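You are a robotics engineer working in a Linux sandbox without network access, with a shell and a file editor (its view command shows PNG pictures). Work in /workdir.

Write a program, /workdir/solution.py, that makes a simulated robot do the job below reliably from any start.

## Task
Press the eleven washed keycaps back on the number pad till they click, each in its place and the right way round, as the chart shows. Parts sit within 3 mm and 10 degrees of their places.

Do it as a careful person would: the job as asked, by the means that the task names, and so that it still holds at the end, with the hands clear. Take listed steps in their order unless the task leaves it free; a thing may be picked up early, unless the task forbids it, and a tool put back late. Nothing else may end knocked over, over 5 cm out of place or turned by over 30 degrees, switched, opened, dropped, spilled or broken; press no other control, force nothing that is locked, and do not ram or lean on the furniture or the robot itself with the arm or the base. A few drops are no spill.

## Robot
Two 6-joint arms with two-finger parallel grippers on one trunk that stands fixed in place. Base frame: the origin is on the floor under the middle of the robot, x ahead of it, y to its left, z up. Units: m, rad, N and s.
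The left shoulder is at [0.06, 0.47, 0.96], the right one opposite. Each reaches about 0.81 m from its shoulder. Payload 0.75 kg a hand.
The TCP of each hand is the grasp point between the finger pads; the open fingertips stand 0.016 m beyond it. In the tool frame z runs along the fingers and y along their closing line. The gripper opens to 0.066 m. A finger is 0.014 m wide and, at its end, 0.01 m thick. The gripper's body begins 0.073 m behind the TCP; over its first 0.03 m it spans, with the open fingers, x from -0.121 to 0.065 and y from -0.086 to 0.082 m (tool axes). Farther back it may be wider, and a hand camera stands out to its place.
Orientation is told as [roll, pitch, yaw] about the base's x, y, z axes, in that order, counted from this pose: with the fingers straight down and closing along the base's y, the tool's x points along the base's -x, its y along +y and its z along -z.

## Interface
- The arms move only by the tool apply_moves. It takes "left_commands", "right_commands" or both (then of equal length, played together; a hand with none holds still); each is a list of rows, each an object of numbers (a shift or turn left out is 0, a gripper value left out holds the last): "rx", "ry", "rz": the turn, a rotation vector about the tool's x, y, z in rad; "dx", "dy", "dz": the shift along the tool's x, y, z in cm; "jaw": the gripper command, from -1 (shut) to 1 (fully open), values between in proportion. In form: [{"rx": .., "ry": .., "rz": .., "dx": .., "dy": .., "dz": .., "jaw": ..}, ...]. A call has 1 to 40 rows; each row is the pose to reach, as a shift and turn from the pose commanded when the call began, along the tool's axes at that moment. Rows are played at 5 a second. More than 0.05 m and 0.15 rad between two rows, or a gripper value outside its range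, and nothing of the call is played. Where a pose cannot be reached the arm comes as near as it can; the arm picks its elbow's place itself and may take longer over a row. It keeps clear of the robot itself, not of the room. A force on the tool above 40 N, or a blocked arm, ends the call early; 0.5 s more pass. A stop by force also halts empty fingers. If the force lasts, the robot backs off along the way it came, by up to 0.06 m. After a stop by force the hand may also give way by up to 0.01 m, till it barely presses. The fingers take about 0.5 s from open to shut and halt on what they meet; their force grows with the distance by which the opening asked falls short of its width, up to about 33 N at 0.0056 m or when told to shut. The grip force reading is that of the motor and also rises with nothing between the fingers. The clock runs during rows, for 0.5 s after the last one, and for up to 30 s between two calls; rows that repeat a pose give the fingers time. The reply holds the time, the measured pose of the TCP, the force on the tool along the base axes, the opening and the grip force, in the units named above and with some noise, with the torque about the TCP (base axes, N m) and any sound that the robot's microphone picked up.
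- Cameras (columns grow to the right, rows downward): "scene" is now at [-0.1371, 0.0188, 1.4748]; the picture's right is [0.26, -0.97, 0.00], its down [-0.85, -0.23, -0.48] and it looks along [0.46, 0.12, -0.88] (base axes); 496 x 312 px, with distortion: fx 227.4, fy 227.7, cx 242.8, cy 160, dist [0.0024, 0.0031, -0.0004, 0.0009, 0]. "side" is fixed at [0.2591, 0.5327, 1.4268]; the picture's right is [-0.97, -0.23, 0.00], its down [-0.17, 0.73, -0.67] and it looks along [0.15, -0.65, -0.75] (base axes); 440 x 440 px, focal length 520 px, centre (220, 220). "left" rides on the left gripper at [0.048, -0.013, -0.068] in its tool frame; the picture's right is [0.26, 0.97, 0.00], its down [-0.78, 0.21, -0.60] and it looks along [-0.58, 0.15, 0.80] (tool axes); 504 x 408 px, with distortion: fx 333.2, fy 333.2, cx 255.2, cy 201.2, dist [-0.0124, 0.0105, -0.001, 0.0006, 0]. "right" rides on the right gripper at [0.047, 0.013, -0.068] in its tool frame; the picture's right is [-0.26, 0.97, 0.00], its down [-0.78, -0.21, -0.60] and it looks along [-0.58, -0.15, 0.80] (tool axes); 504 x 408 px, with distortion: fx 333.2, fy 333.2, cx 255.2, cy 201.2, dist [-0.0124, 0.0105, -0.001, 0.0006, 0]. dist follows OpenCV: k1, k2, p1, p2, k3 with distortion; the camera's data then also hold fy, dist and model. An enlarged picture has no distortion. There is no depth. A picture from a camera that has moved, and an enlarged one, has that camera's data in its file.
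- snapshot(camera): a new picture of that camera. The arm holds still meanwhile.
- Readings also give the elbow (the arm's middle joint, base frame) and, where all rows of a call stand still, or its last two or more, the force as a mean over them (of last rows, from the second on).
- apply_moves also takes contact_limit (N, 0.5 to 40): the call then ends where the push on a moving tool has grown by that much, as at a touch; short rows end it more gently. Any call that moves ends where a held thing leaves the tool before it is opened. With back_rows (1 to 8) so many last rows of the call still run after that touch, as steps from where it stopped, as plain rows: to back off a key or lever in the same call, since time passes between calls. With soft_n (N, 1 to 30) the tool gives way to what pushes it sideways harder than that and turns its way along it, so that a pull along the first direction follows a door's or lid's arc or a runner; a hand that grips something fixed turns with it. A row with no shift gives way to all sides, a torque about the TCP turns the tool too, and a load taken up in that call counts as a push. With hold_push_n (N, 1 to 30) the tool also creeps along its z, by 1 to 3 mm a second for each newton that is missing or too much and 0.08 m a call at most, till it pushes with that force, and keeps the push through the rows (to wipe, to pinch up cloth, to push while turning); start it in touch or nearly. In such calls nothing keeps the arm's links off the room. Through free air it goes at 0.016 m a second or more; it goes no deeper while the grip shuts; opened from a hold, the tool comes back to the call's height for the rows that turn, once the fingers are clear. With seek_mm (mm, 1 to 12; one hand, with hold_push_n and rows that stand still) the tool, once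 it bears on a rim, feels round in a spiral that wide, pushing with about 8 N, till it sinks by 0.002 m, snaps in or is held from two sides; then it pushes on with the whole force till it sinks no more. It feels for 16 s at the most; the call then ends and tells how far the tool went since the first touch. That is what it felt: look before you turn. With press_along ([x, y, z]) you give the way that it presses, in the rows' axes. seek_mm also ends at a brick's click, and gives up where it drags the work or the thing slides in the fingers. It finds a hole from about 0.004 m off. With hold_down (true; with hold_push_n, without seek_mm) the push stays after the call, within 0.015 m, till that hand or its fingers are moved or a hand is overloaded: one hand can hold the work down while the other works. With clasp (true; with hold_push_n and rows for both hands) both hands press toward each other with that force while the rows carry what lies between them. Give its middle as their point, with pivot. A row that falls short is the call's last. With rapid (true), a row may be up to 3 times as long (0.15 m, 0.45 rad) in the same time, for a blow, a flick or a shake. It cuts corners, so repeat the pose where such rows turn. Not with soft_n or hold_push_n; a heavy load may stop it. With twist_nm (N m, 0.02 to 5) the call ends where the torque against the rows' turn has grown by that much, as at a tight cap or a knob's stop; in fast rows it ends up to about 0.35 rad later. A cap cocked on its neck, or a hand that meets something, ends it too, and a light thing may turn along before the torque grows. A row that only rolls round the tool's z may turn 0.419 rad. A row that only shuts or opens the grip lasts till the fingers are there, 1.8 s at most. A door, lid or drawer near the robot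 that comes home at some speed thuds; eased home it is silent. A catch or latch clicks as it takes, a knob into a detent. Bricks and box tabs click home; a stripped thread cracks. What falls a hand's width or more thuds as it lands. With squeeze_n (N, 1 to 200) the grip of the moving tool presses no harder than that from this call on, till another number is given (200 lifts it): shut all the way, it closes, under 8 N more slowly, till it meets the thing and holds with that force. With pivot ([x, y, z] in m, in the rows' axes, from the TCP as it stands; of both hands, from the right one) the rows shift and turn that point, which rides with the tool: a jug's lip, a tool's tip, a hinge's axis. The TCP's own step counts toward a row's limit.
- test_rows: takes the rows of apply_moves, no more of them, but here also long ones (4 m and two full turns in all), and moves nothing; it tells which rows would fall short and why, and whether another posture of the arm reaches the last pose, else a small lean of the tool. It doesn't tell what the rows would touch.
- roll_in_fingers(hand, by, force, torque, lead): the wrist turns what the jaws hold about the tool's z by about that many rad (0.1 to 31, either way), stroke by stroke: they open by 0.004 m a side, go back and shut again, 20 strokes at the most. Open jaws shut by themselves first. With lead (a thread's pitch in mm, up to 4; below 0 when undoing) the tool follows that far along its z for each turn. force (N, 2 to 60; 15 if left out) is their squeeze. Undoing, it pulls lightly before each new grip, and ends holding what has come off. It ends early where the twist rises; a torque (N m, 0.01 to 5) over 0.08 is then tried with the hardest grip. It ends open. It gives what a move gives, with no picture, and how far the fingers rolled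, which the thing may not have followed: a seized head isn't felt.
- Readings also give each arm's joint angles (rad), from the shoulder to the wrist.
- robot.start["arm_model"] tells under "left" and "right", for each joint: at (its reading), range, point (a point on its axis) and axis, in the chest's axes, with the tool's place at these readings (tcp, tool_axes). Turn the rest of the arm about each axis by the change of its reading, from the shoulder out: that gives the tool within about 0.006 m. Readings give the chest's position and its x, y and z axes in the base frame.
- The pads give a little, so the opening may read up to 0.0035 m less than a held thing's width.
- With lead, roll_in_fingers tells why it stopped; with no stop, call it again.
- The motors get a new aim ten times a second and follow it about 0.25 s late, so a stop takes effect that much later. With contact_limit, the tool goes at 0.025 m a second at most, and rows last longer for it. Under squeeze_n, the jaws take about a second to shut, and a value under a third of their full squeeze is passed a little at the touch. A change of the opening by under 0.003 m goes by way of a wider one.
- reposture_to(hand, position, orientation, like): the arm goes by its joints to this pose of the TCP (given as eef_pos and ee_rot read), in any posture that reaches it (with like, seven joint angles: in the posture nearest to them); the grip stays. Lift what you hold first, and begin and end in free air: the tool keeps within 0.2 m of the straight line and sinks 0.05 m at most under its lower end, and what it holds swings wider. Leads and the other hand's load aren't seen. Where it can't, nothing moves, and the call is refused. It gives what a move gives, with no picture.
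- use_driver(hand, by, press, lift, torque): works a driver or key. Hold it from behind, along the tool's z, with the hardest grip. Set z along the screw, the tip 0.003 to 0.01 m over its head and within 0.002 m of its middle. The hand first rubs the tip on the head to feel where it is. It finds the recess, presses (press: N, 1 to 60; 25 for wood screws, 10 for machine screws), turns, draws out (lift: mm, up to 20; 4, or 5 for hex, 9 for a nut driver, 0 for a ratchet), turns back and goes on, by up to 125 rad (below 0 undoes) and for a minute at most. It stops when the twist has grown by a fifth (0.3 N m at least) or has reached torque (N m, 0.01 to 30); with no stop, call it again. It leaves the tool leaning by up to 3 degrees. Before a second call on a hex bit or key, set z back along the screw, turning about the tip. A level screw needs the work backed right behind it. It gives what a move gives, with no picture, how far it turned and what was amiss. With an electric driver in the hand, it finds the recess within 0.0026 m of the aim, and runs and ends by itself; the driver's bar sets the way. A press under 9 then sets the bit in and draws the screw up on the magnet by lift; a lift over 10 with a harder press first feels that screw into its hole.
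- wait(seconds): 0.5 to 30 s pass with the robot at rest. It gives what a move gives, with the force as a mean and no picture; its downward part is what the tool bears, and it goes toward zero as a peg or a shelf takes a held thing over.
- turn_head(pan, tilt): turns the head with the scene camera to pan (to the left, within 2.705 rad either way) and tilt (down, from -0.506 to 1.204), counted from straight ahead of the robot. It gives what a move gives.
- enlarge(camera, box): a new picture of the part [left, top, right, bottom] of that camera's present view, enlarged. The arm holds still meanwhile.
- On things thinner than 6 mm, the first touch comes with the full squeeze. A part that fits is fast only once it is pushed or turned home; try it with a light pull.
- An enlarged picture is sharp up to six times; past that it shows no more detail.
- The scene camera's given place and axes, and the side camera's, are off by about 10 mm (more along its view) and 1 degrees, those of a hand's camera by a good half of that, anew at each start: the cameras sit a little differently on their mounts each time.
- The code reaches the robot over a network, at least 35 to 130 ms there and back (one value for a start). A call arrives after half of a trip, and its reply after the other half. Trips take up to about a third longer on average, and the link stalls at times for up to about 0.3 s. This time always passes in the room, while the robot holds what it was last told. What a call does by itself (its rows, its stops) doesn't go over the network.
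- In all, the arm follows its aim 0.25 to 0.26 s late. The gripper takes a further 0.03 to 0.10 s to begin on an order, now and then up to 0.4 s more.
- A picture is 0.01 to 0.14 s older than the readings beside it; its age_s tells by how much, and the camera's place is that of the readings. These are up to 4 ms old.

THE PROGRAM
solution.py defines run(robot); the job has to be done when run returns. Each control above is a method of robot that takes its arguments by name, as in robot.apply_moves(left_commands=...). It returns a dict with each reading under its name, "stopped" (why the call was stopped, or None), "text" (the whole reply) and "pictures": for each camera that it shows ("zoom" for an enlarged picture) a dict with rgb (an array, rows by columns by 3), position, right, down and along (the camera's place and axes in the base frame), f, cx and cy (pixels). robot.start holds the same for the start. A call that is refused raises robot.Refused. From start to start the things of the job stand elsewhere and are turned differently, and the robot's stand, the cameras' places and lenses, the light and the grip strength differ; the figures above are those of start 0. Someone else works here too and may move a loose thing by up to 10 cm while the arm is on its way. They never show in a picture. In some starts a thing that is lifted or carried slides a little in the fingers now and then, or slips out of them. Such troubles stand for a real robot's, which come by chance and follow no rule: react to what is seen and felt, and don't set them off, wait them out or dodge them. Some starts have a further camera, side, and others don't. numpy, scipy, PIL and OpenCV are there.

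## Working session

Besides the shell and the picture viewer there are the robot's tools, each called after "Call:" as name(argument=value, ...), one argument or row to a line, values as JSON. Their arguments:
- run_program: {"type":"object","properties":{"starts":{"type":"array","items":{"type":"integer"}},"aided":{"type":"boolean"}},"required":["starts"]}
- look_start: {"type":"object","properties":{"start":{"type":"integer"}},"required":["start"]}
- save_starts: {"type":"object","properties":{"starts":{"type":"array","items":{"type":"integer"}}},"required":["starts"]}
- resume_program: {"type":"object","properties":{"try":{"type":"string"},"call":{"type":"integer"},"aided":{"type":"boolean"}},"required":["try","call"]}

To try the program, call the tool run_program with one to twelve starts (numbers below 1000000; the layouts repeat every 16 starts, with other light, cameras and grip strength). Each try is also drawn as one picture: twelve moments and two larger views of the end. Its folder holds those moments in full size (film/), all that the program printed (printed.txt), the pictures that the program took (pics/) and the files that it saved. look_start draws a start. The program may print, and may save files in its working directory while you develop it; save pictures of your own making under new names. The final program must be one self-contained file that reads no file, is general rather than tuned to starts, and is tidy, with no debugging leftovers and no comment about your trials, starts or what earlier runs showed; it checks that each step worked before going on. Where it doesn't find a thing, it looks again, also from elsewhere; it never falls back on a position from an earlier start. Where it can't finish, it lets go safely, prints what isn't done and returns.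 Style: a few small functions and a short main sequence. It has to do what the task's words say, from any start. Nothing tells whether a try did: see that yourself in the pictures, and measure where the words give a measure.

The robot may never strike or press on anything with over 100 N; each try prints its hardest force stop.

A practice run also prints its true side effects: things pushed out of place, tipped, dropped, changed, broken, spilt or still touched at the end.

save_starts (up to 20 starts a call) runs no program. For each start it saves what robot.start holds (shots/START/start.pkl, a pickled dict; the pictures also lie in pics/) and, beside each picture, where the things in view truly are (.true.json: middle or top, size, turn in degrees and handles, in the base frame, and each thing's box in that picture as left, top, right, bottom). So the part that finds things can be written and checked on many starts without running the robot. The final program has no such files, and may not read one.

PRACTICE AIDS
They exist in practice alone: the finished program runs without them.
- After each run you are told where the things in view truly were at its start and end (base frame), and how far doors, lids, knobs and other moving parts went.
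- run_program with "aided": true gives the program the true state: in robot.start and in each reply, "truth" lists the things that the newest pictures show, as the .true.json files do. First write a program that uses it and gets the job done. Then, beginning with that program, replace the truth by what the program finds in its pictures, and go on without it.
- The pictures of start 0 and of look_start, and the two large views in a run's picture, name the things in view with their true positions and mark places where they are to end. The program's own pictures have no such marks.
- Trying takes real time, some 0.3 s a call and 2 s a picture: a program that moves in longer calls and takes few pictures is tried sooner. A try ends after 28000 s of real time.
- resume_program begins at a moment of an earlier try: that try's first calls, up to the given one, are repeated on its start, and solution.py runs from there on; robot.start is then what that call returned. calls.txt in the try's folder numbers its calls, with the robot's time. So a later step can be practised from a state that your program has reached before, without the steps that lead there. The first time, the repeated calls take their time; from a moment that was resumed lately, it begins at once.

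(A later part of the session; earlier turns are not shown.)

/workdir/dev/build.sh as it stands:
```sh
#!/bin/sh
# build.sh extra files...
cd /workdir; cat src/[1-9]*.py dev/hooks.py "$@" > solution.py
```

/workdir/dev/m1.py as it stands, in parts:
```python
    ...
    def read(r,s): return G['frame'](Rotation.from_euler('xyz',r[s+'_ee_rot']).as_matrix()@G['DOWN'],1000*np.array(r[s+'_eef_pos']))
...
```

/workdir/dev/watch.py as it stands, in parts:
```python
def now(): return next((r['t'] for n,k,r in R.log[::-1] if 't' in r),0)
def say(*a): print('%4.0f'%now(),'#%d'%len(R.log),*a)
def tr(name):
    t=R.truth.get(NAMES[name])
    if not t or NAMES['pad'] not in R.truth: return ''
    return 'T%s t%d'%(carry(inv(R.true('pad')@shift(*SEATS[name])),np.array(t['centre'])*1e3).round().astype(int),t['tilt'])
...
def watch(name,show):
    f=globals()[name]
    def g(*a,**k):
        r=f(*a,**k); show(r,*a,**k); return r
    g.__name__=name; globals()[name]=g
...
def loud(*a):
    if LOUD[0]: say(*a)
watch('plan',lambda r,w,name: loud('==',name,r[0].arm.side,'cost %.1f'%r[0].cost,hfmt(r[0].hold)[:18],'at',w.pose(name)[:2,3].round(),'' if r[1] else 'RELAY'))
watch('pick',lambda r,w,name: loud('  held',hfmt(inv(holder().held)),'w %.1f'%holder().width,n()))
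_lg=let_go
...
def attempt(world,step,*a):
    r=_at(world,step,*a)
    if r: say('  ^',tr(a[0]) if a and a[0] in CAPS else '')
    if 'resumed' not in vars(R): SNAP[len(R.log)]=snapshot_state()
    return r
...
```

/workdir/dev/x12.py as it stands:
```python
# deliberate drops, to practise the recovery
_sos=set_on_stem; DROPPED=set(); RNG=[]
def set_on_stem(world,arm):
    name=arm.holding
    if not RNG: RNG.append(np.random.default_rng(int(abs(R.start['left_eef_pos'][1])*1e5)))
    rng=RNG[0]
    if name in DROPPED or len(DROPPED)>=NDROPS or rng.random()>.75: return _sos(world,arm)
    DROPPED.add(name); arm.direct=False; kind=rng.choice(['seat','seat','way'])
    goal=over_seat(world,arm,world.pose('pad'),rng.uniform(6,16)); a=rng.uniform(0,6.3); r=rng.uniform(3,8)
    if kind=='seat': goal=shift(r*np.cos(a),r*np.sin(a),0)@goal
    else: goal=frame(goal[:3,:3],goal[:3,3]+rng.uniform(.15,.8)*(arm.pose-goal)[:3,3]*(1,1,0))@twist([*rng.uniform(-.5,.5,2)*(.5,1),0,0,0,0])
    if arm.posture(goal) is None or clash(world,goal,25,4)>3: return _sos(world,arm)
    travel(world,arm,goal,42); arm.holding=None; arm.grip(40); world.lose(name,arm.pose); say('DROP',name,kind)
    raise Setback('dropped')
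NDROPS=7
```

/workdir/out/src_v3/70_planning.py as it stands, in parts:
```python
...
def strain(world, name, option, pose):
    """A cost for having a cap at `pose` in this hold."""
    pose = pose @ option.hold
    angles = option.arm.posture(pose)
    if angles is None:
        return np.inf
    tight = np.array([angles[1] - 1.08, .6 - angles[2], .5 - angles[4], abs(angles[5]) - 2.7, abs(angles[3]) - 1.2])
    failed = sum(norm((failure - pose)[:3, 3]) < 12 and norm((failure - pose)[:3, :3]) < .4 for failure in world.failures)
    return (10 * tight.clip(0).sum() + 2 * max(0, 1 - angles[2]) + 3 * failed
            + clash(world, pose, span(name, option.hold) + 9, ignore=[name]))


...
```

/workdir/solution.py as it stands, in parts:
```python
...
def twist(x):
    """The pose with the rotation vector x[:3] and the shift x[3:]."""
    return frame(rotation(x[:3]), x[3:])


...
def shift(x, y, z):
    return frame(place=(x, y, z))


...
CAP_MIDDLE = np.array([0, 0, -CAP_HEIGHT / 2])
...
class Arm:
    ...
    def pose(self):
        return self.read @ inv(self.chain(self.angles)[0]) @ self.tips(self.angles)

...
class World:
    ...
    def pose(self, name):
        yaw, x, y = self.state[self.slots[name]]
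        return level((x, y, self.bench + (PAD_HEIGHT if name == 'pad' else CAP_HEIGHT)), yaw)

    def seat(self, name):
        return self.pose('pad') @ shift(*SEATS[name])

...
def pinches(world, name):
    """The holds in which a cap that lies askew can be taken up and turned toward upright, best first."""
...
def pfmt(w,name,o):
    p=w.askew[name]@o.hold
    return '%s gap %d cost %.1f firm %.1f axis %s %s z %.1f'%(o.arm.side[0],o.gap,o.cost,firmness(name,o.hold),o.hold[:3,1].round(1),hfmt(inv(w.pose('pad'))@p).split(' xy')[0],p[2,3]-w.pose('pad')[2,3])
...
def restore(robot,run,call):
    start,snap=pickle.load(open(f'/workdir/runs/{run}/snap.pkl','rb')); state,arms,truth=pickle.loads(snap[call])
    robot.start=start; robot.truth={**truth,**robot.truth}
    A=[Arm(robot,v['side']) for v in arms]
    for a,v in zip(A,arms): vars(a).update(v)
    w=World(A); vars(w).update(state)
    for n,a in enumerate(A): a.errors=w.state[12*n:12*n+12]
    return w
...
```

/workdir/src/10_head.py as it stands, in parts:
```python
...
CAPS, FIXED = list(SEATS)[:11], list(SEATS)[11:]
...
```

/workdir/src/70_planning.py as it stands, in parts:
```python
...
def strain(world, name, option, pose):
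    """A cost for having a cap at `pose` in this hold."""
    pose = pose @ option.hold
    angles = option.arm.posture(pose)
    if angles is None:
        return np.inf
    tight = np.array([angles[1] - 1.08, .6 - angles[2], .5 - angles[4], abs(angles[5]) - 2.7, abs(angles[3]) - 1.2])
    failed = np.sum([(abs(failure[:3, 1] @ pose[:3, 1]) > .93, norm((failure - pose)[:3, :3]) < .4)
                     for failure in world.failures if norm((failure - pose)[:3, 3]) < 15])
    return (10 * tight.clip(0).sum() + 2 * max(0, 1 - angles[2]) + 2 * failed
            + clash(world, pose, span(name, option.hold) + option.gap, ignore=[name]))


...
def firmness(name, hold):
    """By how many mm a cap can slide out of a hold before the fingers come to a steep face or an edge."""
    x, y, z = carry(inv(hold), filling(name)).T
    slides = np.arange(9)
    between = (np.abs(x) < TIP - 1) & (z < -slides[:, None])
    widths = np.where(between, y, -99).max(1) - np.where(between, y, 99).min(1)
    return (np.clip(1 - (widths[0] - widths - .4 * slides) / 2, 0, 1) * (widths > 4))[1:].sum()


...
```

```bash
cd /workdir && cat > dev/q11.py <<'EOF'
"""plans pinches for made-up states, with the world of a snapshot"""
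import sys,time; sys.path.insert(0,'/workdir/dev'); from rq import *
G={'__name__':'x'}; exec(open('solution.py').read(),G); globals().update({k:v for k,v in G.items() if k not in('load','calls','__name__')})
class Rb:
    truth={}
w=restore(Rb(),'023_start28',499); pad=w.pose('pad')
def state(c,rx,yaw=0): return w.seat('6')@shift(*c)@twist([0,0,np.radians(yaw),0,0,0])@twist([np.radians(rx),0,0,0,0,0])@shift(*-CAP_MIDDLE)
for seated in ('5','0.45'):
  w.seated=set(seated); print('SEATED',seated)
  for lab,S in (('sunk41',state((0,-9,-6),41)),('t14',state((0,-9,-4),14)),('t14b',state((1,-7,-4),17)),('t102',state((0,-10,-1),102)),('t104',state((-1,-10,-4.5),104)),('t98diag',state((3,-10,-4),98,35)),('t140',state((0,-9,-6),140)),('t180',state((0,-10,-5),180))):
    w.askew={'6':S}; w.failures=[]; print(lab)
    for k in range(2):
        t=time.time(); o=pinches(w,'6')[0]; print('   ',pfmt(w,'6',o),'%.1fs'%(time.time()-t)); w.failures.append(S@o.hold)
EOF
python3 dev/q11.py
```

```text
SEATED 5
sunk41
    r gap 9 cost 17.8 firm 2.9 axis [-1.  0.  0.] yaw 90 lean -23 roll 0 z 0.8 2.8s
    r gap 9 cost 20.0 firm 2.9 axis [ 1. -0.  0.] yaw -90 lean 23 roll -0 z 0.8 2.7s
t14
    r gap 9 cost 9.3 firm 7.0 axis [-0.  -1.   0.1] yaw -177 lean -16 roll -10 z -4.3 2.1s
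    r gap 9 cost 11.5 firm 7.0 axis [-0.   1.  -0.1] yaw 3 lean 16 roll 10 z -4.3 2.1s
t14b
    r gap 9 cost 9.8 firm 8.0 axis [-0.  -1.   0.1] yaw -174 lean -30 roll -10 z -3.8 2.1s
    l gap 9 cost 12.1 firm 7.0 axis [ 0.   1.  -0.1] yaw -4 lean -23 roll 10 z -4.5 2.1s
t102
    r gap 9 cost 11.3 firm 8.0 axis [1. 0. 0.] yaw -90 lean 23 roll 0 z 0.8 2.1s
    l gap 9 cost 13.8 firm 8.0 axis [-1. -0. -0.] yaw 90 lean -40 roll 0 z 2.1 2.2s
t104
    l gap 9 cost 13.9 firm 6.0 axis [-1. -0. -0.] yaw 90 lean -40 roll -0 z 0.3 2.1s
    r gap 9 cost 15.7 firm 8.0 axis [-0.   0.1  1. ] yaw -177 lean -16 roll -10 z -4.5 2.1s
t98diag
    l gap 9 cost 17.6 firm 6.0 axis [-0.8 -0.1 -0.6] yaw 90 lean -40 roll 0 z 0.3 2.2s
    r gap 9 cost 18.0 firm 8.0 axis [ 0.6 -0.1 -0.8] yaw 0 lean 23 roll -0 z -6.6 2.2s
t140
    r gap 9 cost 19.6 firm 5.0 axis [1. 0. 0.] yaw -90 lean 23 roll 0 z 0.3 2.7s
    r gap 9 cost 21.7 firm 5.0 axis [-1. -0. -0.] yaw 90 lean -23 roll -0 z 0.3 2.7s
t180
    r gap 9 cost 15.9 firm 8.0 axis [ 0. -1. -0.] yaw 0 lean 23 roll 0 z -6.8 2.2s
    r gap 9 cost 18.7 firm 8.0 axis [-0.  1.  0.] yaw -180 lean -40 roll -0 z -5.0 2.2s
SEATED 0.45
sunk41
    r gap 9 cost 17.8 firm 2.9 axis [-1.  0.  0.] yaw 90 lean -23 roll 0 z 0.8 3.0s
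    r gap 9 cost 20.0 firm 2.9 axis [ 1. -0.  0.] yaw -90 lean 23 roll -0 z 0.8 3.0s
t14
    l gap 9 cost 14.8 firm 4.0 axis [-1.  0.  0.] yaw 90 lean -40 roll 0 z 0.3 2.4s
    l gap 9 cost 18.8 firm 4.0 axis [-1.  0.  0.] yaw 90 lean -40 roll 0 z 0.3 2.6s
t14b
    r gap 5 cost 11.3 firm 8.0 axis [-0.  -1.   0.1] yaw -174 lean -30 roll -10 z -3.8 2.4s
    l gap 5 cost 13.7 firm 7.0 axis [ 0.   1.  -0.1] yaw -6 lean -30 roll 10 z -4.0 2.4s
t102
    r gap 9 cost 11.3 firm 8.0 axis [1. 0. 0.] yaw -90 lean 23 roll 0 z 0.8 2.4s
    l gap 9 cost 13.8 firm 8.0 axis [-1. -0. -0.] yaw 90 lean -40 roll 0 z 2.1 2.4s
t104
    l gap 9 cost 13.9 firm 6.0 axis [-1. -0. -0.] yaw 90 lean -40 roll -0 z 0.3 2.3s
    r gap 5 cost 17.2 firm 7.9 axis [-0.   0.1  1. ] yaw -177 lean -16 roll -10 z -3.8 2.4s
t98diag
    l gap 9 cost 17.6 firm 6.0 axis [-0.8 -0.1 -0.6] yaw 90 lean -40 roll 0 z 0.3 2.4s
    r gap 9 cost 19.3 firm 3.0 axis [1. 0. 0.] yaw -55 lean 16 roll -0 z 2.2 2.4s
t140
    r gap 9 cost 19.6 firm 5.0 axis [1. 0. 0.] yaw -90 lean 23 roll 0 z 0.3 3.0s
    r gap 9 cost 21.7 firm 5.0 axis [-1. -0. -0.] yaw 90 lean -23 roll -0 z 0.3 3.3s
t180
    l gap 9 cost 26.0 firm 3.0 axis [-1.  0.  0.] yaw 90 lean -40 roll -0 z 0.6 2.4s
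    l gap 9 cost 30.0 firm 3.0 axis [-1.  0.  0.] yaw 90 lean -40 roll -0 z 0.6 2.4s
```

```bash
cd /workdir && python3 - <<'EOF'
import re
p='src/70_planning.py'; s=open(p).read()
s=s.replace("(np.clip(1 - (widths[0] - widths - .4 * slides) / 2, 0, 1) * (widths > 4))","(np.clip(1 - (widths[0] - widths - .4 * slides) / 2, .3, 1) * (widths > 4))")
s=s.replace("+ 2 * failed\n","+ 3 * failed\n")
open(p,'w').write(s)
EOF
sh dev/build.sh dev/watch.py; sed -i 's/for k in range(2)/for k in range(4 if lab=="sunk41" else 1)/' dev/q11.py; python3 dev/q11.py; sh dev/build.sh dev/watch.py dev/x12.py; echo "LOUD[0]=False" >> solution.py
```

```text
SEATED 5
sunk41
    r gap 9 cost 17.8 firm 2.9 axis [-1.  0.  0.] yaw 90 lean -23 roll 0 z 0.8 4.3s
    r gap 9 cost 19.2 firm 4.2 axis [-0.  -0.8  0.7] yaw -180 lean -16 roll -0 z -6.9 4.3s
    r gap 9 cost 21.0 firm 2.9 axis [ 1. -0.  0.] yaw -90 lean 23 roll -0 z 0.8 4.4s
    r gap 9 cost 22.4 firm 4.2 axis [-0.   0.8 -0.7] yaw 0 lean 16 roll -0 z -6.9 4.7s
t14
    r gap 9 cost 9.1 firm 7.3 axis [-0.  -1.   0.1] yaw -176 lean -23 roll -10 z -4.5 3.4s
t14b
    r gap 9 cost 9.8 firm 8.0 axis [-0.  -1.   0.1] yaw -174 lean -30 roll -10 z -3.8 3.6s
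t102
    r gap 9 cost 11.3 firm 8.0 axis [1. 0. 0.] yaw -90 lean 23 roll 0 z 0.8 3.7s
t104
    l gap 9 cost 13.9 firm 6.0 axis [-1. -0. -0.] yaw 90 lean -40 roll -0 z 0.3 2.7s
t98diag
    l gap 9 cost 16.9 firm 6.6 axis [-0.8 -0.1 -0.6] yaw 90 lean -40 roll 0 z 0.3 2.2s
t140
    r gap 9 cost 19.6 firm 5.0 axis [1. 0. 0.] yaw -90 lean 23 roll 0 z 0.3 2.8s
t180
    r gap 9 cost 15.9 firm 8.0 axis [ 0. -1. -0.] yaw 0 lean 23 roll 0 z -6.8 2.2s
SEATED 0.45
sunk41
    r gap 9 cost 17.8 firm 2.9 axis [-1.  0.  0.] yaw 90 lean -23 roll 0 z 0.8 3.1s
    r gap 9 cost 21.0 firm 2.9 axis [ 1. -0.  0.] yaw -90 lean 23 roll -0 z 0.8 3.0s
    r gap 9 cost 26.8 firm 2.9 axis [-1.  0.  0.] yaw 90 lean -23 roll 0 z 0.8 3.0s
    r gap 9 cost 30.0 firm 2.9 axis [ 1. -0.  0.] yaw -90 lean 23 roll -0 z 0.8 3.2s
t14
    l gap 9 cost 14.8 firm 4.0 axis [-1.  0.  0.] yaw 90 lean -40 roll 0 z 0.3 2.5s
t14b
    r gap 5 cost 11.3 firm 7.3 axis [-0.  -1.   0.1] yaw -176 lean -23 roll -10 z -4.0 2.4s
t102
    r gap 9 cost 11.3 firm 8.0 axis [1. 0. 0.] yaw -90 lean 23 roll 0 z 0.8 2.4s
t104
    l gap 9 cost 13.9 firm 6.0 axis [-1. -0. -0.] yaw 90 lean -40 roll -0 z 0.3 2.4s
t98diag
    l gap 9 cost 16.9 firm 6.6 axis [-0.8 -0.1 -0.6] yaw 90 lean -40 roll 0 z 0.3 2.4s
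t140
    r gap 9 cost 19.6 firm 5.0 axis [1. 0. 0.] yaw -90 lean 23 roll 0 z 0.3 3.0s
t180
    l gap 9 cost 26.0 firm 3.0 axis [-1.  0.  0.] yaw 90 lean -40 roll -0 z 0.6 2.4s
```

```bash
cd /workdir && python3 - <<'EOF'
p='dev/watch.py'; s=open(p).read()
s=s.replace("def say(*a): print('%4.0f'%now(),'#%d'%len(R.log),*a)","""def jot(*a):
    if type(R.robot).__name__!='Fake':
        with open('loud.txt','a') as f: print('%4.0f'%now(),'#%d'%len(R.log),*a,file=f)
def say(*a):
    jot(*a)
    if LOUD[0] or a[0] in ('  ^',): print('%4.0f'%now(),'#%d'%len(R.log),*a)""")
s=s.replace("""    if LOUD[0]: say(*a)
watch('plan'""","""    say(*a)
watch('plan'""")
s=s.replace("if r: say('  ^',tr(a[0]) if a and a[0] in CAPS else '')","if r: jot('  ^',str(r)[:60],tr(a[0]) if a and a[0] in CAPS else '')")
open(p,'w').write(s)
EOF
grep -n "def jot" -A8 dev/watch.py; sh dev/build.sh dev/watch.py dev/x12.py; rm -f runs/0[01]*/log.pkl; df -h . | tail -1
```

```text
2:def jot(*a):
3-    if type(R.robot).__name__!='Fake':
4-        with open('loud.txt','a') as f: print('%4.0f'%now(),'#%d'%len(R.log),*a,file=f)
5-def say(*a):
6-    jot(*a)
7-    if LOUD[0] or a[0] in ('  ^',): print('%4.0f'%now(),'#%d'%len(R.log),*a)
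8-def tr(name):
9-    t=R.truth.get(NAMES[name])
10-    if not t or NAMES['pad'] not in R.truth: return ''
/dev/vda        252G  2.0G   80G   3% /
```

Call:
run_program(
  starts=[37,44,50,63],
  aided=true,
)

```text
start 37: the program ran to its end; ended at 1886 s after 1053 calls; force stops 0; side effects: none; picture: runs/027_start37/film.png
truly, at the start (base frame, m): number pad middle [0.446, -0.036, 0.754], turned -66.0 degrees; nine keycap middle [0.473, 0.076, 0.746], turned 170.0 degrees; eight keycap middle [0.467, 0.195, 0.746], turned -163.0 degrees; seven keycap middle [0.502, -0.179, 0.746], turned 74.0 degrees; six keycap middle [0.399, -0.129, 0.746], turned 4.0 degrees; five keycap middle [0.365, 0.092, 0.746], turned -168.0 degrees; four keycap middle [0.412, -0.19, 0.746], turned -174.0 degrees; three keycap middle [0.357, 0.174, 0.746], turned 22.0 degrees; two keycap middle [0.368, -0.196, 0.746], turned 118.0 degrees; one keycap middle [0.489, 0.134, 0.746], turned 51.0 degrees; point keycap middle [0.531, 0.167, 0.746], turned 128.0 degrees; zero keycap middle [0.545, -0.15, 0.746], turned 91.0 degrees; small gold heatsink middle [0.518, 0.24, 0.747], turned -82.0 degrees; new memory stick middle [0.38, 0.33, 0.763], turned -90.0 degrees; new memory stick middle [0.42, 0.33, 0.763], turned -90.0 degrees; key layout chart middle [0.679, 0.074, 0.873], turned -92.0 degrees
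truly, at the end (base frame, m): number pad middle [0.447, -0.038, 0.754], turned -66.0 degrees; nine keycap middle [0.465, -0.04, 0.763], turned -65.0 degrees; eight keycap middle [0.457, -0.023, 0.763], turned -66.0 degrees; seven keycap middle [0.449, -0.005, 0.763], turned -66.0 degrees; six keycap middle [0.448, -0.048, 0.763], turned -63.0 degrees; five keycap middle [0.44, -0.031, 0.763], turned -66.0 degrees; four keycap middle [0.432, -0.013, 0.763], turned -65.0 degrees; three keycap middle [0.43, -0.056, 0.763], turned -68.0 degrees; two keycap middle [0.422, -0.038, 0.763], turned -66.0 degrees; one keycap middle [0.415, -0.021, 0.763], turned -62.0 degrees; point keycap middle [0.413, -0.064, 0.763], turned -65.0 degrees; zero keycap middle [0.401, -0.038, 0.763], turned -67.0 degrees; new memory stick middle [0.38, 0.33, 0.763], turned -90.0 degrees; new memory stick middle [0.42, 0.33, 0.763], turned -90.0 degrees; red graphics card middle [0.54, 0.373, 0.786], turned -90.0 degrees; new clock cell middle [0.483, 0.314, 0.758], turned -90.0 degrees
advance('0',): dropped
advance('4',): dropped
advance('5',): dropped
advance('6',): dropped
advance('8',): dropped
advance('9',): dropped
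advance('9',): it does not lie as it did
advance('1',): dropped
Not pressed on: none
calls 1053 pictures 355 cpu 280

start 44: the program ran to its end; ended at 1985 s after 1135 calls; force stops 0; side effects: none; picture: runs/027_start44/film.png
truly, at the start (base frame, m): number pad middle [0.499, -0.011, 0.754], turned -100.0 degrees; nine keycap middle [0.596, 0.126, 0.746], turned -4.0 degrees; eight keycap middle [0.514, 0.148, 0.746], turned 63.0 degrees; seven keycap middle [0.405, -0.076, 0.746], turned 101.0 degrees; six keycap middle [0.454, -0.189, 0.746], turned -60.0 degrees; five keycap middle [0.402, -0.021, 0.746], turned 29.0 degrees; four keycap middle [0.373, -0.124, 0.746], turned -27.0 degrees; three keycap middle [0.426, 0.208, 0.746], turned -78.0 degrees; two keycap middle [0.505, -0.182, 0.746], turned 56.0 degrees; one keycap middle [0.483, 0.078, 0.746], turned -155.0 degrees; point keycap middle [0.473, 0.22, 0.746], turned 108.0 degrees; zero keycap middle [0.531, -0.126, 0.746], turned 164.0 degrees; new memory stick middle [0.38, 0.33, 0.763], turned -90.0 degrees; new memory stick middle [0.42, 0.33, 0.763], turned -90.0 degrees; small gold heatsink middle [0.518, 0.24, 0.747], turned -82.0 degrees; new clock cell middle [0.483, 0.314, 0.758], turned -90.0 degrees
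truly, at the end (base frame, m): number pad middle [0.504, -0.006, 0.754], turned -100.0 degrees; nine keycap middle [0.517, -0.018, 0.763], turned -100.0 degrees; eight keycap middle [0.52, 0.001, 0.763], turned -100.0 degrees; seven keycap middle [0.523, 0.02, 0.763], turned -100.0 degrees; six keycap middle [0.498, -0.015, 0.763], turned -100.0 degrees; five keycap middle [0.501, 0.004, 0.763], turned -100.0 degrees; four keycap middle [0.505, 0.023, 0.763], turned -101.0 degrees; three keycap middle [0.479, -0.011, 0.763], turned -100.0 degrees; two keycap middle [0.483, 0.007, 0.763], turned -100.0 degrees; one keycap middle [0.486, 0.026, 0.763], turned -99.0 degrees; point keycap middle [0.461, -0.008, 0.763], turned -101.0 degrees; zero keycap middle [0.466, 0.02, 0.763], turned -100.0 degrees; new memory stick middle [0.38, 0.33, 0.763], turned -90.0 degrees; new memory stick middle [0.42, 0.33, 0.763], turned -90.0 degrees; red graphics card middle [0.54, 0.373, 0.786], turned -90.0 degrees; new clock cell middle [0.483, 0.314, 0.758], turned -90.0 degrees
advance('0',): dropped
advance('5',): dropped
advance('6',): dropped
advance('6',): stopped in row 4 (right hand): the held thing left the tool; the commanded pose is now the measured one
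advance('6',): stopped in row 5 (right hand): the held thing left the tool; the commanded pose is now the measured one
advance('6',): stopped in row 4 (left hand): the held thing left the tool; the commanded pose is now the measured one
advance('6',): the fingers are empty
advance('6',): the fingers are empty
advance('6',): stopped in row 4 (left hand): the held thing left the tool; the commanded pose is now the measured one
advance('6',): the fingers are empty
advance('6',): stopped in row 1 (right hand): the held thing left the tool; the commanded pose is now the measured one
advance('8',): dropped
advance('2',): the cap does not click
advance('2',): the cap does not lie on its stem
advance('2',): dropped
advance('7',): dropped
advance('7',): it does not lie as it did
Not pressed on: none
calls 1135 pictures 377 cpu 313

start 50: the program ran to its end; ended at 1688 s after 979 calls; force stops 0; side effects: none; picture: runs/027_start50/film.png
truly, at the start (base frame, m): number pad middle [0.381, -0.097, 0.754], turned -81.0 degrees; nine keycap middle [0.428, 0.03, 0.746], turned 64.0 degrees; eight keycap middle [0.306, 0.074, 0.746], turned -175.0 degrees; seven keycap middle [0.372, -0.202, 0.746], turned 171.0 degrees; six keycap middle [0.512, -0.286, 0.746], turned -160.0 degrees; five keycap middle [0.262, -0.054, 0.746], turned 64.0 degrees; four keycap middle [0.311, -0.249, 0.746], turned -166.0 degrees; three keycap middle [0.261, 0.059, 0.746], turned -129.0 degrees; two keycap middle [0.401, -0.284, 0.746], turned -83.0 degrees; one keycap middle [0.322, 0.013, 0.746], turned -134.0 degrees; point keycap middle [0.425, 0.088, 0.746], turned -27.0 degrees; zero keycap middle [0.464, -0.269, 0.746], turned -51.0 degrees; small gold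 heatsink middle [0.418, 0.14, 0.747], turned -82.0 degrees; new clock cell middle [0.383, 0.214, 0.758], turned -90.0 degrees; blue network card middle [0.472, 0.206, 0.786], turned -90.0 degrees; new memory stick middle [0.32, 0.23, 0.763], turned -90.0 degrees
truly, at the end (base frame, m): number pad middle [0.381, -0.096, 0.754], turned -82.0 degrees; nine keycap middle [0.397, -0.103, 0.763], turned -81.0 degrees; eight keycap middle [0.395, -0.084, 0.763], turned -80.0 degrees; seven keycap middle [0.392, -0.065, 0.763], turned -79.0 degrees; six keycap middle [0.379, -0.106, 0.763], turned -81.0 degrees; five keycap middle [0.376, -0.087, 0.763], turned -84.0 degrees; four keycap middle [0.373, -0.068, 0.763], turned -82.0 degrees; three keycap middle [0.36, -0.108, 0.763], turned -82.0 degrees; two keycap middle [0.357, -0.09, 0.763], turned -82.0 degrees; one keycap middle [0.354, -0.071, 0.763], turned -82.0 degrees; point keycap middle [0.341, -0.111, 0.763], turned -81.0 degrees; zero keycap middle [0.337, -0.083, 0.763], turned -81.0 degrees; red graphics card middle [0.44, 0.273, 0.786], turned -90.0 degrees; new memory stick middle [0.28, 0.23, 0.763], turned -90.0 degrees; new memory stick middle [0.32, 0.23, 0.763], turned -90.0 degrees; new clock cell middle [0.383, 0.214, 0.758], turned -90.0 degrees
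advance('0',): dropped
advance('0',): it is not where it was
advance('4',): dropped
advance('5',): dropped
advance('5',): stopped in row 11 (right hand): the held thing left the tool; the commanded pose is now the measured one
advance('5',): stopped in row 4 (right hand): the held thing left the tool; the commanded pose is now the measured one
advance('5',): it does not lie as it did
advance('5',): stopped in row 5 (right hand): the held thing left the tool; the commanded pose is now the measured one
advance('2',): dropped
advance('7',): stopped in row 4 (right hand): the held thing left the tool; the commanded pose is now the measured one
advance('7',): stopped in row 15 (right hand): the held thing left the tool; the commanded pose is now the measured one
advance('1',): dropped
advance('3',): dropped
advance('3',): the fingers are empty
Not pressed on: none
calls 979 pictures 362 cpu 263

start 63: the program ran to its end; ended at 1686 s after 930 calls; force stops 0; side effects: none; picture: runs/027_start63/film.png
truly, at the start (base frame, m): number pad middle [0.366, 0.076, 0.754], turned -91.0 degrees; nine keycap middle [0.392, 0.156, 0.746], turned -51.0 degrees; eight keycap middle [0.457, 0.167, 0.746], turned -166.0 degrees; seven keycap middle [0.504, 0.021, 0.746], turned 111.0 degrees; six keycap middle [0.406, -0.099, 0.746], turned 10.0 degrees; five keycap middle [0.277, 0.101, 0.746], turned 16.0 degrees; four keycap middle [0.364, -0.067, 0.746], turned 148.0 degrees; three keycap middle [0.251, 0.198, 0.746], turned 76.0 degrees; two keycap middle [0.291, -0.008, 0.746], turned -81.0 degrees; one keycap middle [0.333, 0.185, 0.746], turned 104.0 degrees; point keycap middle [0.319, 0.235, 0.746], turned -162.0 degrees; zero keycap middle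 [0.364, -0.017, 0.746], turned -172.0 degrees; small gold heatsink middle [0.418, 0.34, 0.747], turned -82.0 degrees; blue network card middle [0.472, 0.406, 0.786], turned -90.0 degrees; new clock cell middle [0.383, 0.414, 0.758], turned -90.0 degrees; key layout chart middle [0.637, 0.088, 0.873], turned -93.0 degrees
truly, at the end (base frame, m): number pad middle [0.368, 0.068, 0.754], turned -88.0 degrees; nine keycap middle [0.383, 0.059, 0.763], turned -88.0 degrees; eight keycap middle [0.382, 0.078, 0.763], turned -88.0 degrees; seven keycap middle [0.382, 0.097, 0.763], turned -88.0 degrees; six keycap middle [0.364, 0.058, 0.763], turned -88.0 degrees; five keycap middle [0.363, 0.077, 0.763], turned -88.0 degrees; four keycap middle [0.363, 0.096, 0.763], turned -89.0 degrees; three keycap middle [0.345, 0.058, 0.763], turned -90.0 degrees; two keycap middle [0.344, 0.077, 0.763], turned -89.0 degrees; one keycap middle [0.344, 0.096, 0.763], turned -96.0 degrees; point keycap middle [0.326, 0.057, 0.763], turned -88.0 degrees; zero keycap middle [0.325, 0.086, 0.763], turned -88.0 degrees; new memory stick middle [0.28, 0.43, 0.763], turned -90.0 degrees; new memory stick middle [0.32, 0.43, 0.763], turned -90.0 degrees; new clock cell middle [0.383, 0.414, 0.758], turned -90.0 degrees; red graphics card middle [0.44, 0.473, 0.786], turned -90.0 degrees
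advance('0',): dropped
advance('.',): dropped
advance('4',): dropped
advance('4',): it does not lie as it did
advance('4',): it does not lie as it did
advance('4',): it does not lie as it did
advance('5',): dropped
advance('6',): dropped
advance('2',): dropped
advance('2',): stopped in row 1 (left hand): the held thing left the tool; the commanded pose is now the measured one
advance('2',): it does not lie as it did
advance('2',): stopped in row 1 (left hand): the held thing left the tool; the commanded pose is now the measured one
advance('2',): it does not lie as it did
advance('2',): the fingers are empty
advance('2',): the fingers are empty
advance('2',): stopped in row 4 (left hand): the held thing left the tool; the commanded pose is now the measured one
advance('2',): the fingers are empty
advance('2',): the fingers are empty
advance('7',): dropped
Not pressed on: none
calls 930 pictures 319 cpu 279
```

```bash
cd /workdir; grep -n "== 1" -A9 runs/027_start63/loud.txt | cut -c1-190; echo; grep -h "lies xyz" runs/027_start*/loud.txt | sed 's/.*lies//' | cut -c1-90; grep -h -E "pinch|lifted|\^|DROP|found" runs/027_start63/loud.txt | cut -c1-150
```

```text
171:1592 #868 == 1 left cost 0.5 yaw 0 lean 0 roll  at [333. 183.] 
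172-1607 #877   held yaw -0 lean 1 roll 0 xy [-0.4  0. ] low -7.3 w 15.9 n3
173-1624 #888   let go yaw -0 lean -0 roll -11 xy [0.1 0.1] low -9.6 from xyz [ 0.1  0.1 11.2] rot [ 0.  0. -0.] elbow 1.41 n3
174-1630 #893   lies xyz [0.3 0.2 1.2] rot [ 0.  0. -8.] T[ 0 -1 -5] t0
175-1637 #898 click 1
176-1637 #898 == 3 left cost 1.3 yaw 90 lean -16 ro at [251. 196.] 
177-1650 #907   held yaw 90 lean -16 roll -1 xy [0.  4.4] low -7.9 w 15.6 n3
178-1667 #918   let go yaw 90 lean -16 roll -1 xy [0.  4.5] low -7.9 from xyz [-0.9  0.5  8.4] rot [ 0. -0.  0.] elbow 1.55 n3
179-1672 #923   lies xyz [ 0.1 -0.2  1.3] rot [ 0.  0. -2.] T[ 1 -1 -5] t0
180-1680 #928 click 3

 xyz [0.1 0.1 1.1] rot [-0.  0. -1.] T[ 0 -1 -5] t0
 xyz [0.2 0.1 1.5] rot [-0.  0. -0.] T[ 0 -1 -5] t0
 xyz [-0.1 -0.2  1.1] rot [ 0. -1.  1.] T[ 1 -1 -5] t0
 xyz [0.3 0.3 1.3] rot [ 1.  0. -0.] T[ 0 -1 -5] t0
 xyz [0.1 0.1 1.2] rot [ 0. -0.  2.] T[ 0  0 -5] t0
 xyz [ 0.3 -0.   0.9] rot [-0. -0.  2.] T[ 0  0 -5] t0
 xyz [ 1.3 -1.4  0.6] rot [ 0. -0. -0.] T[ 0 -1 -5] t0
 xyz [-0.8  1.8  1.1] rot [-0.  0. -0.] T[ 0 -1 -5] t0
 xyz [ 0.2 -0.   1.4] rot [ 0.  0. -1.] T[ 0 -1 -5] t0
 xyz [ 0.2 -0.5  1.1] rot [0. 0. 0.] T[ 1 -1 -5] t0
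 xyz [-1.3 -0.2  1.1] rot [-0.  0.  4.] T[ 0  0 -5] t0
 xyz [0.3 0.3 1.5] rot [-0. -0. -2.] T[ 0 -1 -5] t0
 xyz [0.5 0.8 1. ] rot [ 0.  0. -0.] T[ 1 -1 -5] t0
 xyz [0.2 0.2 1.5] rot [ 0.  1. -1.] T[ 1 -1 -5] t0
 xyz [ 0.  -0.2  1.5] rot [-1.  1. -0.] T[ 1 -1 -5] t0
 xyz [-0.1  0.4  0.8] rot [ 0. -0. -0.] T[ 0 -1 -5] t0
 xyz [0.1 0.2 0.9] rot [0. 0. 0.] T[ 0 -1 -5] t0
 xyz [-0.3  0.1  1. ] rot [ 0. -0. -0.] T[ 0 -2 -5] t0
 xyz [-0.1  0.1  1.8] rot [-1.  1.  0.] T[-1 -1 -5] t0
 xyz [-0.4 -0.1  2. ] rot [-0. -0.  0.] T[-1 -1 -5] t0
 xyz [ 0.3 -0.2  2.3] rot [0. 0. 0.] T[ 0 -2 -5] t0
 xyz [0. 0. 1.] rot [0. 0. 0.] T[ 0 -1 -5] t0
 xyz [-0.5  0.2  1.1] rot [ 0. -0.  1.] T[ 0 -1 -5] t0
 xyz [ 0.2 -0.1  1.2] rot [-0.  0.  0.] T[ 1 -2 -5] t0
 xyz [ 0.3 -0.2  1.2] rot [-1.  0.  0.] T[ 0  0 -5] t0
 xyz [ 0. -0.  1.] rot [0. 1. 0.] T[ 0 -1 -5] t0
 xyz [0.1 0.2 1.2] rot [ 1. -1.  0.] T[ 0 -1 -5] t0
 xyz [-0.   0.1  1. ] rot [-0. -2. -2.] T[ 0 -1 -5] t0
 xyz [0.2 0.2 0.7] rot [ 1. -0. -2.] T[ 0 -1 -5] t0
 xyz [ 0.3 -0.2  1.1] rot [ 0. -0.  1.] T[ 0 -2 -5] t0
 xyz [0.3 0.1 1.3] rot [-1. -1.  2.] T[ 0  0 -5] t0
 xyz [-0.  -0.1  1.2] rot [-1.  0. -0.] T[ 0 -1 -5] t0
 xyz [-0.2 -0.1  1.3] rot [-1.  0.  2.] T[ 0  0 -5] t0
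 xyz [-0.   0.1  0.9] rot [-0.  0.  0.] T[ 0 -1 -5] t0
 xyz [-0.   0.   1.3] rot [ 0. -0.  0.] T[ 0 -1 -5] t0
 xyz [-0.1 -0.   1.5] rot [-0.  0. -0.] T[-1  0 -5] t0
 xyz [ 0.  -0.1  1.3] rot [-1.  1.  0.] T[ 0 -2 -5] t0
 xyz [0.1 0.1 1.2] rot [0. 1. 0.] T[ 0 -1 -5] t0
 xyz [-0.1 -0.   1.3] rot [-0.  1. -0.] T[ 1 -1 -5] t0
 xyz [ 0.  -0.3  1.1] rot [-1. -0.  0.] T[ 0 -2 -5] t0
 xyz [-0.1 -0.2  1.4] rot [-0.  0.  0.] T[-1 -2 -5] t0
 xyz [-0.3 -0.   1.1] rot [ 0. -0. -0.] T[ 0 -2 -5] t0
 xyz [ 0.1 -0.1  1.3] rot [-1.  1. -0.] T[ 0 -2 -5] t0
 xyz [-0.2 -0.1  1.9] rot [-0. -0. -0.] T[ 0 -1 -5] t0
 xyz [0.  0.  1.1] rot [-0. -0.  0.] T[ 0 -1 -5] t0
 xyz [0.3 0.2 1.2] rot [ 0.  0. -8.] T[ 0 -1 -5] t0
 xyz [ 0.1 -0.2  1.3] rot [ 0.  0. -2.] T[ 1 -1 -5] t0
 158 #78 DROP 0 seat
 160 #79   ^ dropped T[11 10 -4] t100
 169 #86   found 0 askew [10 11 -3] t99 T[11 10 -4] t100
 169 #86   pinch l gap 9 cost 13.0 firm 7.3 axis [ 1.  -0.1  0.1] yaw 86 lean 23 roll -10 z -2.2
 190 #97   lifted w 37.0 T[ 6 11 14] t100
 205 #104   found 0 upright T[106   3 -23] t0
 270 #150 DROP . way
 272 #151   ^ dropped T[-87 -10 -23] t0
 278 #154   found . upright T[-87 -10 -23] t0
 343 #201 DROP 4 seat
 345 #202   ^ dropped T[10 17 -5] t104
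 357 #210   found 4 askew [ 9 19 -4] t104 T[10 17 -5] t104
 357 #210   pinch l gap 9 cost 17.0 firm 6.5 axis [-0.7  0.7  0. ] yaw -90 lean -30 roll 0 z -6.8
 371 #214   ^ it does not lie as it did T[10 17 -5] t104
 371 #214   pinch l gap 9 cost 10.4 firm 8.0 axis [ 1.  -0.2 -0.2] yaw -65 lean 0 roll 19 z -1.7
 399 #227   lifted w 17.4 T[10 20 14] t124
 432 #245   found 4 askew [116   4 -24] t119 T[115  -3 -23] t180
 432 #245   pinch l gap 9 cost 14.8 firm 8.0 axis [ 1.  0. -0.] yaw 78 lean 0 roll -10 z -22.0
 437 #247   ^ it does not lie as it did T[115  -3 -23] t180
 437 #247   pinch r gap 9 cost 19.2 firm 8.0 axis [-1.  -0.1  0.1] yaw -94 lean -16 roll -0 z -24.6
 454 #252   ^ it does not lie as it did T[115  -3 -23] t180
 473 #261   found 4 askew [116  -2 -22] t179 T[115  -3 -23] t180
 473 #261   pinch l gap 9 cost 22.5 firm 8.0 axis [-0.  1. -0.] yaw -92 lean 23 roll 0 z -24.2
 505 #275   lifted w 17.7 T[115  -4  -5] t179
 530 #286   found 4 askew [123  22 -23] t100 T[123  21 -21] t100
 530 #286   pinch r gap 9 cost 11.6 firm 8.0 axis [ 1. -0.  0.] yaw 89 lean 16 roll -0 z -24.3
 556 #298   lifted w 16.9 T[122  22  -2] t100
 571 #305   found 4 upright T[113  17 -23] t0
 649 #354 DROP 5 seat
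 649 #354   ^ dropped T[14 12 -5] t146
 657 #361   found 5 askew [14 13 -4] t147 T[14 12 -5] t146
 657 #361   pinch l gap 5 cost 18.0 firm 7.0 axis [ 1.  0. -0.] yaw 48 lean 0 roll 0 z -5.6
 676 #372   lifted w 17.7 T[14 13 11] t144
 695 #381   found 5 askew [100  21 -22] t100 T[100  19 -21] t100
 695 #381   pinch r gap 9 cost 13.2 firm 7.3 axis [ 1.   0.2 -0. ] yaw 94 lean 16 roll 10 z -20.8
 725 #395   lifted w 17.7 T[100  20  -6] t101
 740 #402   found 5 upright T[ 96  18 -23] t0
 827 #453 DROP 6 way
 828 #454   ^ dropped T[111  47 -23] t180
 837 #459   found 6 askew [112  49 -25] t177 T[111  47 -23] t180
 837 #459   pinch l gap 9 cost 17.9 firm 6.0 axis [ 1.  0. -0.] yaw -168 lean 23 roll -0 z -23.7
 863 #471   lifted w 17.8 T[112  49  -8] t179
 885 #481   found 6 askew [ 83  19 -23] t100 T[ 83  18 -21] t100
 885 #481   pinch r gap 9 cost 11.7 firm 8.0 axis [ 1. -0.  0.] yaw 91 lean 16 roll 0 z -24.4
 916 #496   lifted w 17.3 T[83 18 -7] t100
 934 #504   found 6 upright T[ 78  19 -23] t0
1035 #574 DROP 2 way
1037 #575   ^ dropped T[12 -1 -6] t41
1046 #582   found 2 askew [11  1 -6] t41 T[12 -1 -6] t41
1046 #582   pinch l gap 9 cost 17.3 firm 2.9 axis [-0.  1. -0.] yaw 0 lean -23 roll -0 z 0.9
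1078 #597   ^ stopped in row 1 (left hand): the held thing left the tool;  T[18  2 -5] t21
1078 #597   pinch l gap 9 cost 20.7 firm 2.9 axis [ 0. -1.  0.] yaw -180 lean 23 roll -0 z 0.9
1090 #601   ^ it does not lie as it did T[18  2 -5] t21
1090 #601   pinch l gap 9 cost 7.5 firm 8.0 axis [ 1. -0.  0.] yaw -87 lean -0 roll 10 z -1.8
1121 #614   ^ stopped in row 1 (left hand): the held thing left the tool;  T[22 -1 -5] t18
1121 #614   pinch l gap 9 cost 12.7 firm 7.3 axis [-1.  -0.1  0.2] yaw 98 lean -0 roll -10 z -1.7
1133 #618   ^ it does not lie as it did T[22 -1 -5] t18
1133 #618   pinch l gap 9 cost 21.4 firm 3.0 axis [ 0. -1. -0.] yaw -178 lean -0 roll 0 z 0.5
1159 #629   ^ the fingers are empty T[20 -1 -6] t0
1173 #637   found 2 askew [19  0 -6] t1 T[20 -1 -6] t0
1173 #637   pinch l gap 5 cost 36.5 firm 1.3 axis [1.  0.  0.2] yaw -92 lean -16 roll 10 z -2.0
1202 #649   ^ the fingers are empty T[20 -1 -6] t0
1215 #657   found 2 askew [19  0 -6] t0 T[20 -1 -6] t0
1215 #657   pinch l gap 9 cost 52.5 firm 0.6 axis [-0.9 -0.  -0.3] yaw 82 lean 22 roll -19 z -0.7
1250 #674   ^ stopped in row 4 (left hand): the held thing left the tool;  T[19 -1 -6] t0
1260 #681   found 2 askew [19  0 -6] t1 T[19 -1 -6] t0
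1260 #681   pinch l gap 9 cost 56.2 firm 0.6 axis [0.9 0.  0.3] yaw -104 lean -28 roll 19 z -0.1
1291 #694   ^ the fingers are empty T[19 -1 -6] t0
1304 #702   found 2 askew [23  2 -5] t2 T[19 -1 -6] t0
1304 #702   pinch r gap 9 cost 26.6 firm 3.0 axis [ 0.1 -1.   0. ] yaw -180 lean -40 roll 0 z 0.6
1337 #716   ^ the fingers are empty T[17  1 -5] t18
1356 #725   found 2 askew [17  3 -4] t17 T[17  1 -5] t18
1356 #725   pinch l gap 5 cost 28.3 firm 5.0 axis [-1.  0.  0.] yaw 94 lean -23 roll -10 z 0.2
1386 #737   lifted w 14.0 T[18  2 14] t19
1464 #785 DROP 7 seat
1464 #785   ^ dropped T[ 4 -6  5] t0
1479 #793   found 7 askew [ 4 -5  6] t1 T[ 4 -6  5] t0
1479 #793   pinch l gap 9 cost 6.8 firm 8.0 axis [-0.  1. -0.] yaw 1 lean -0 roll -0 z 1.1
1502 #804   lifted w 16.8 T[ 4 -6 21] t8
```

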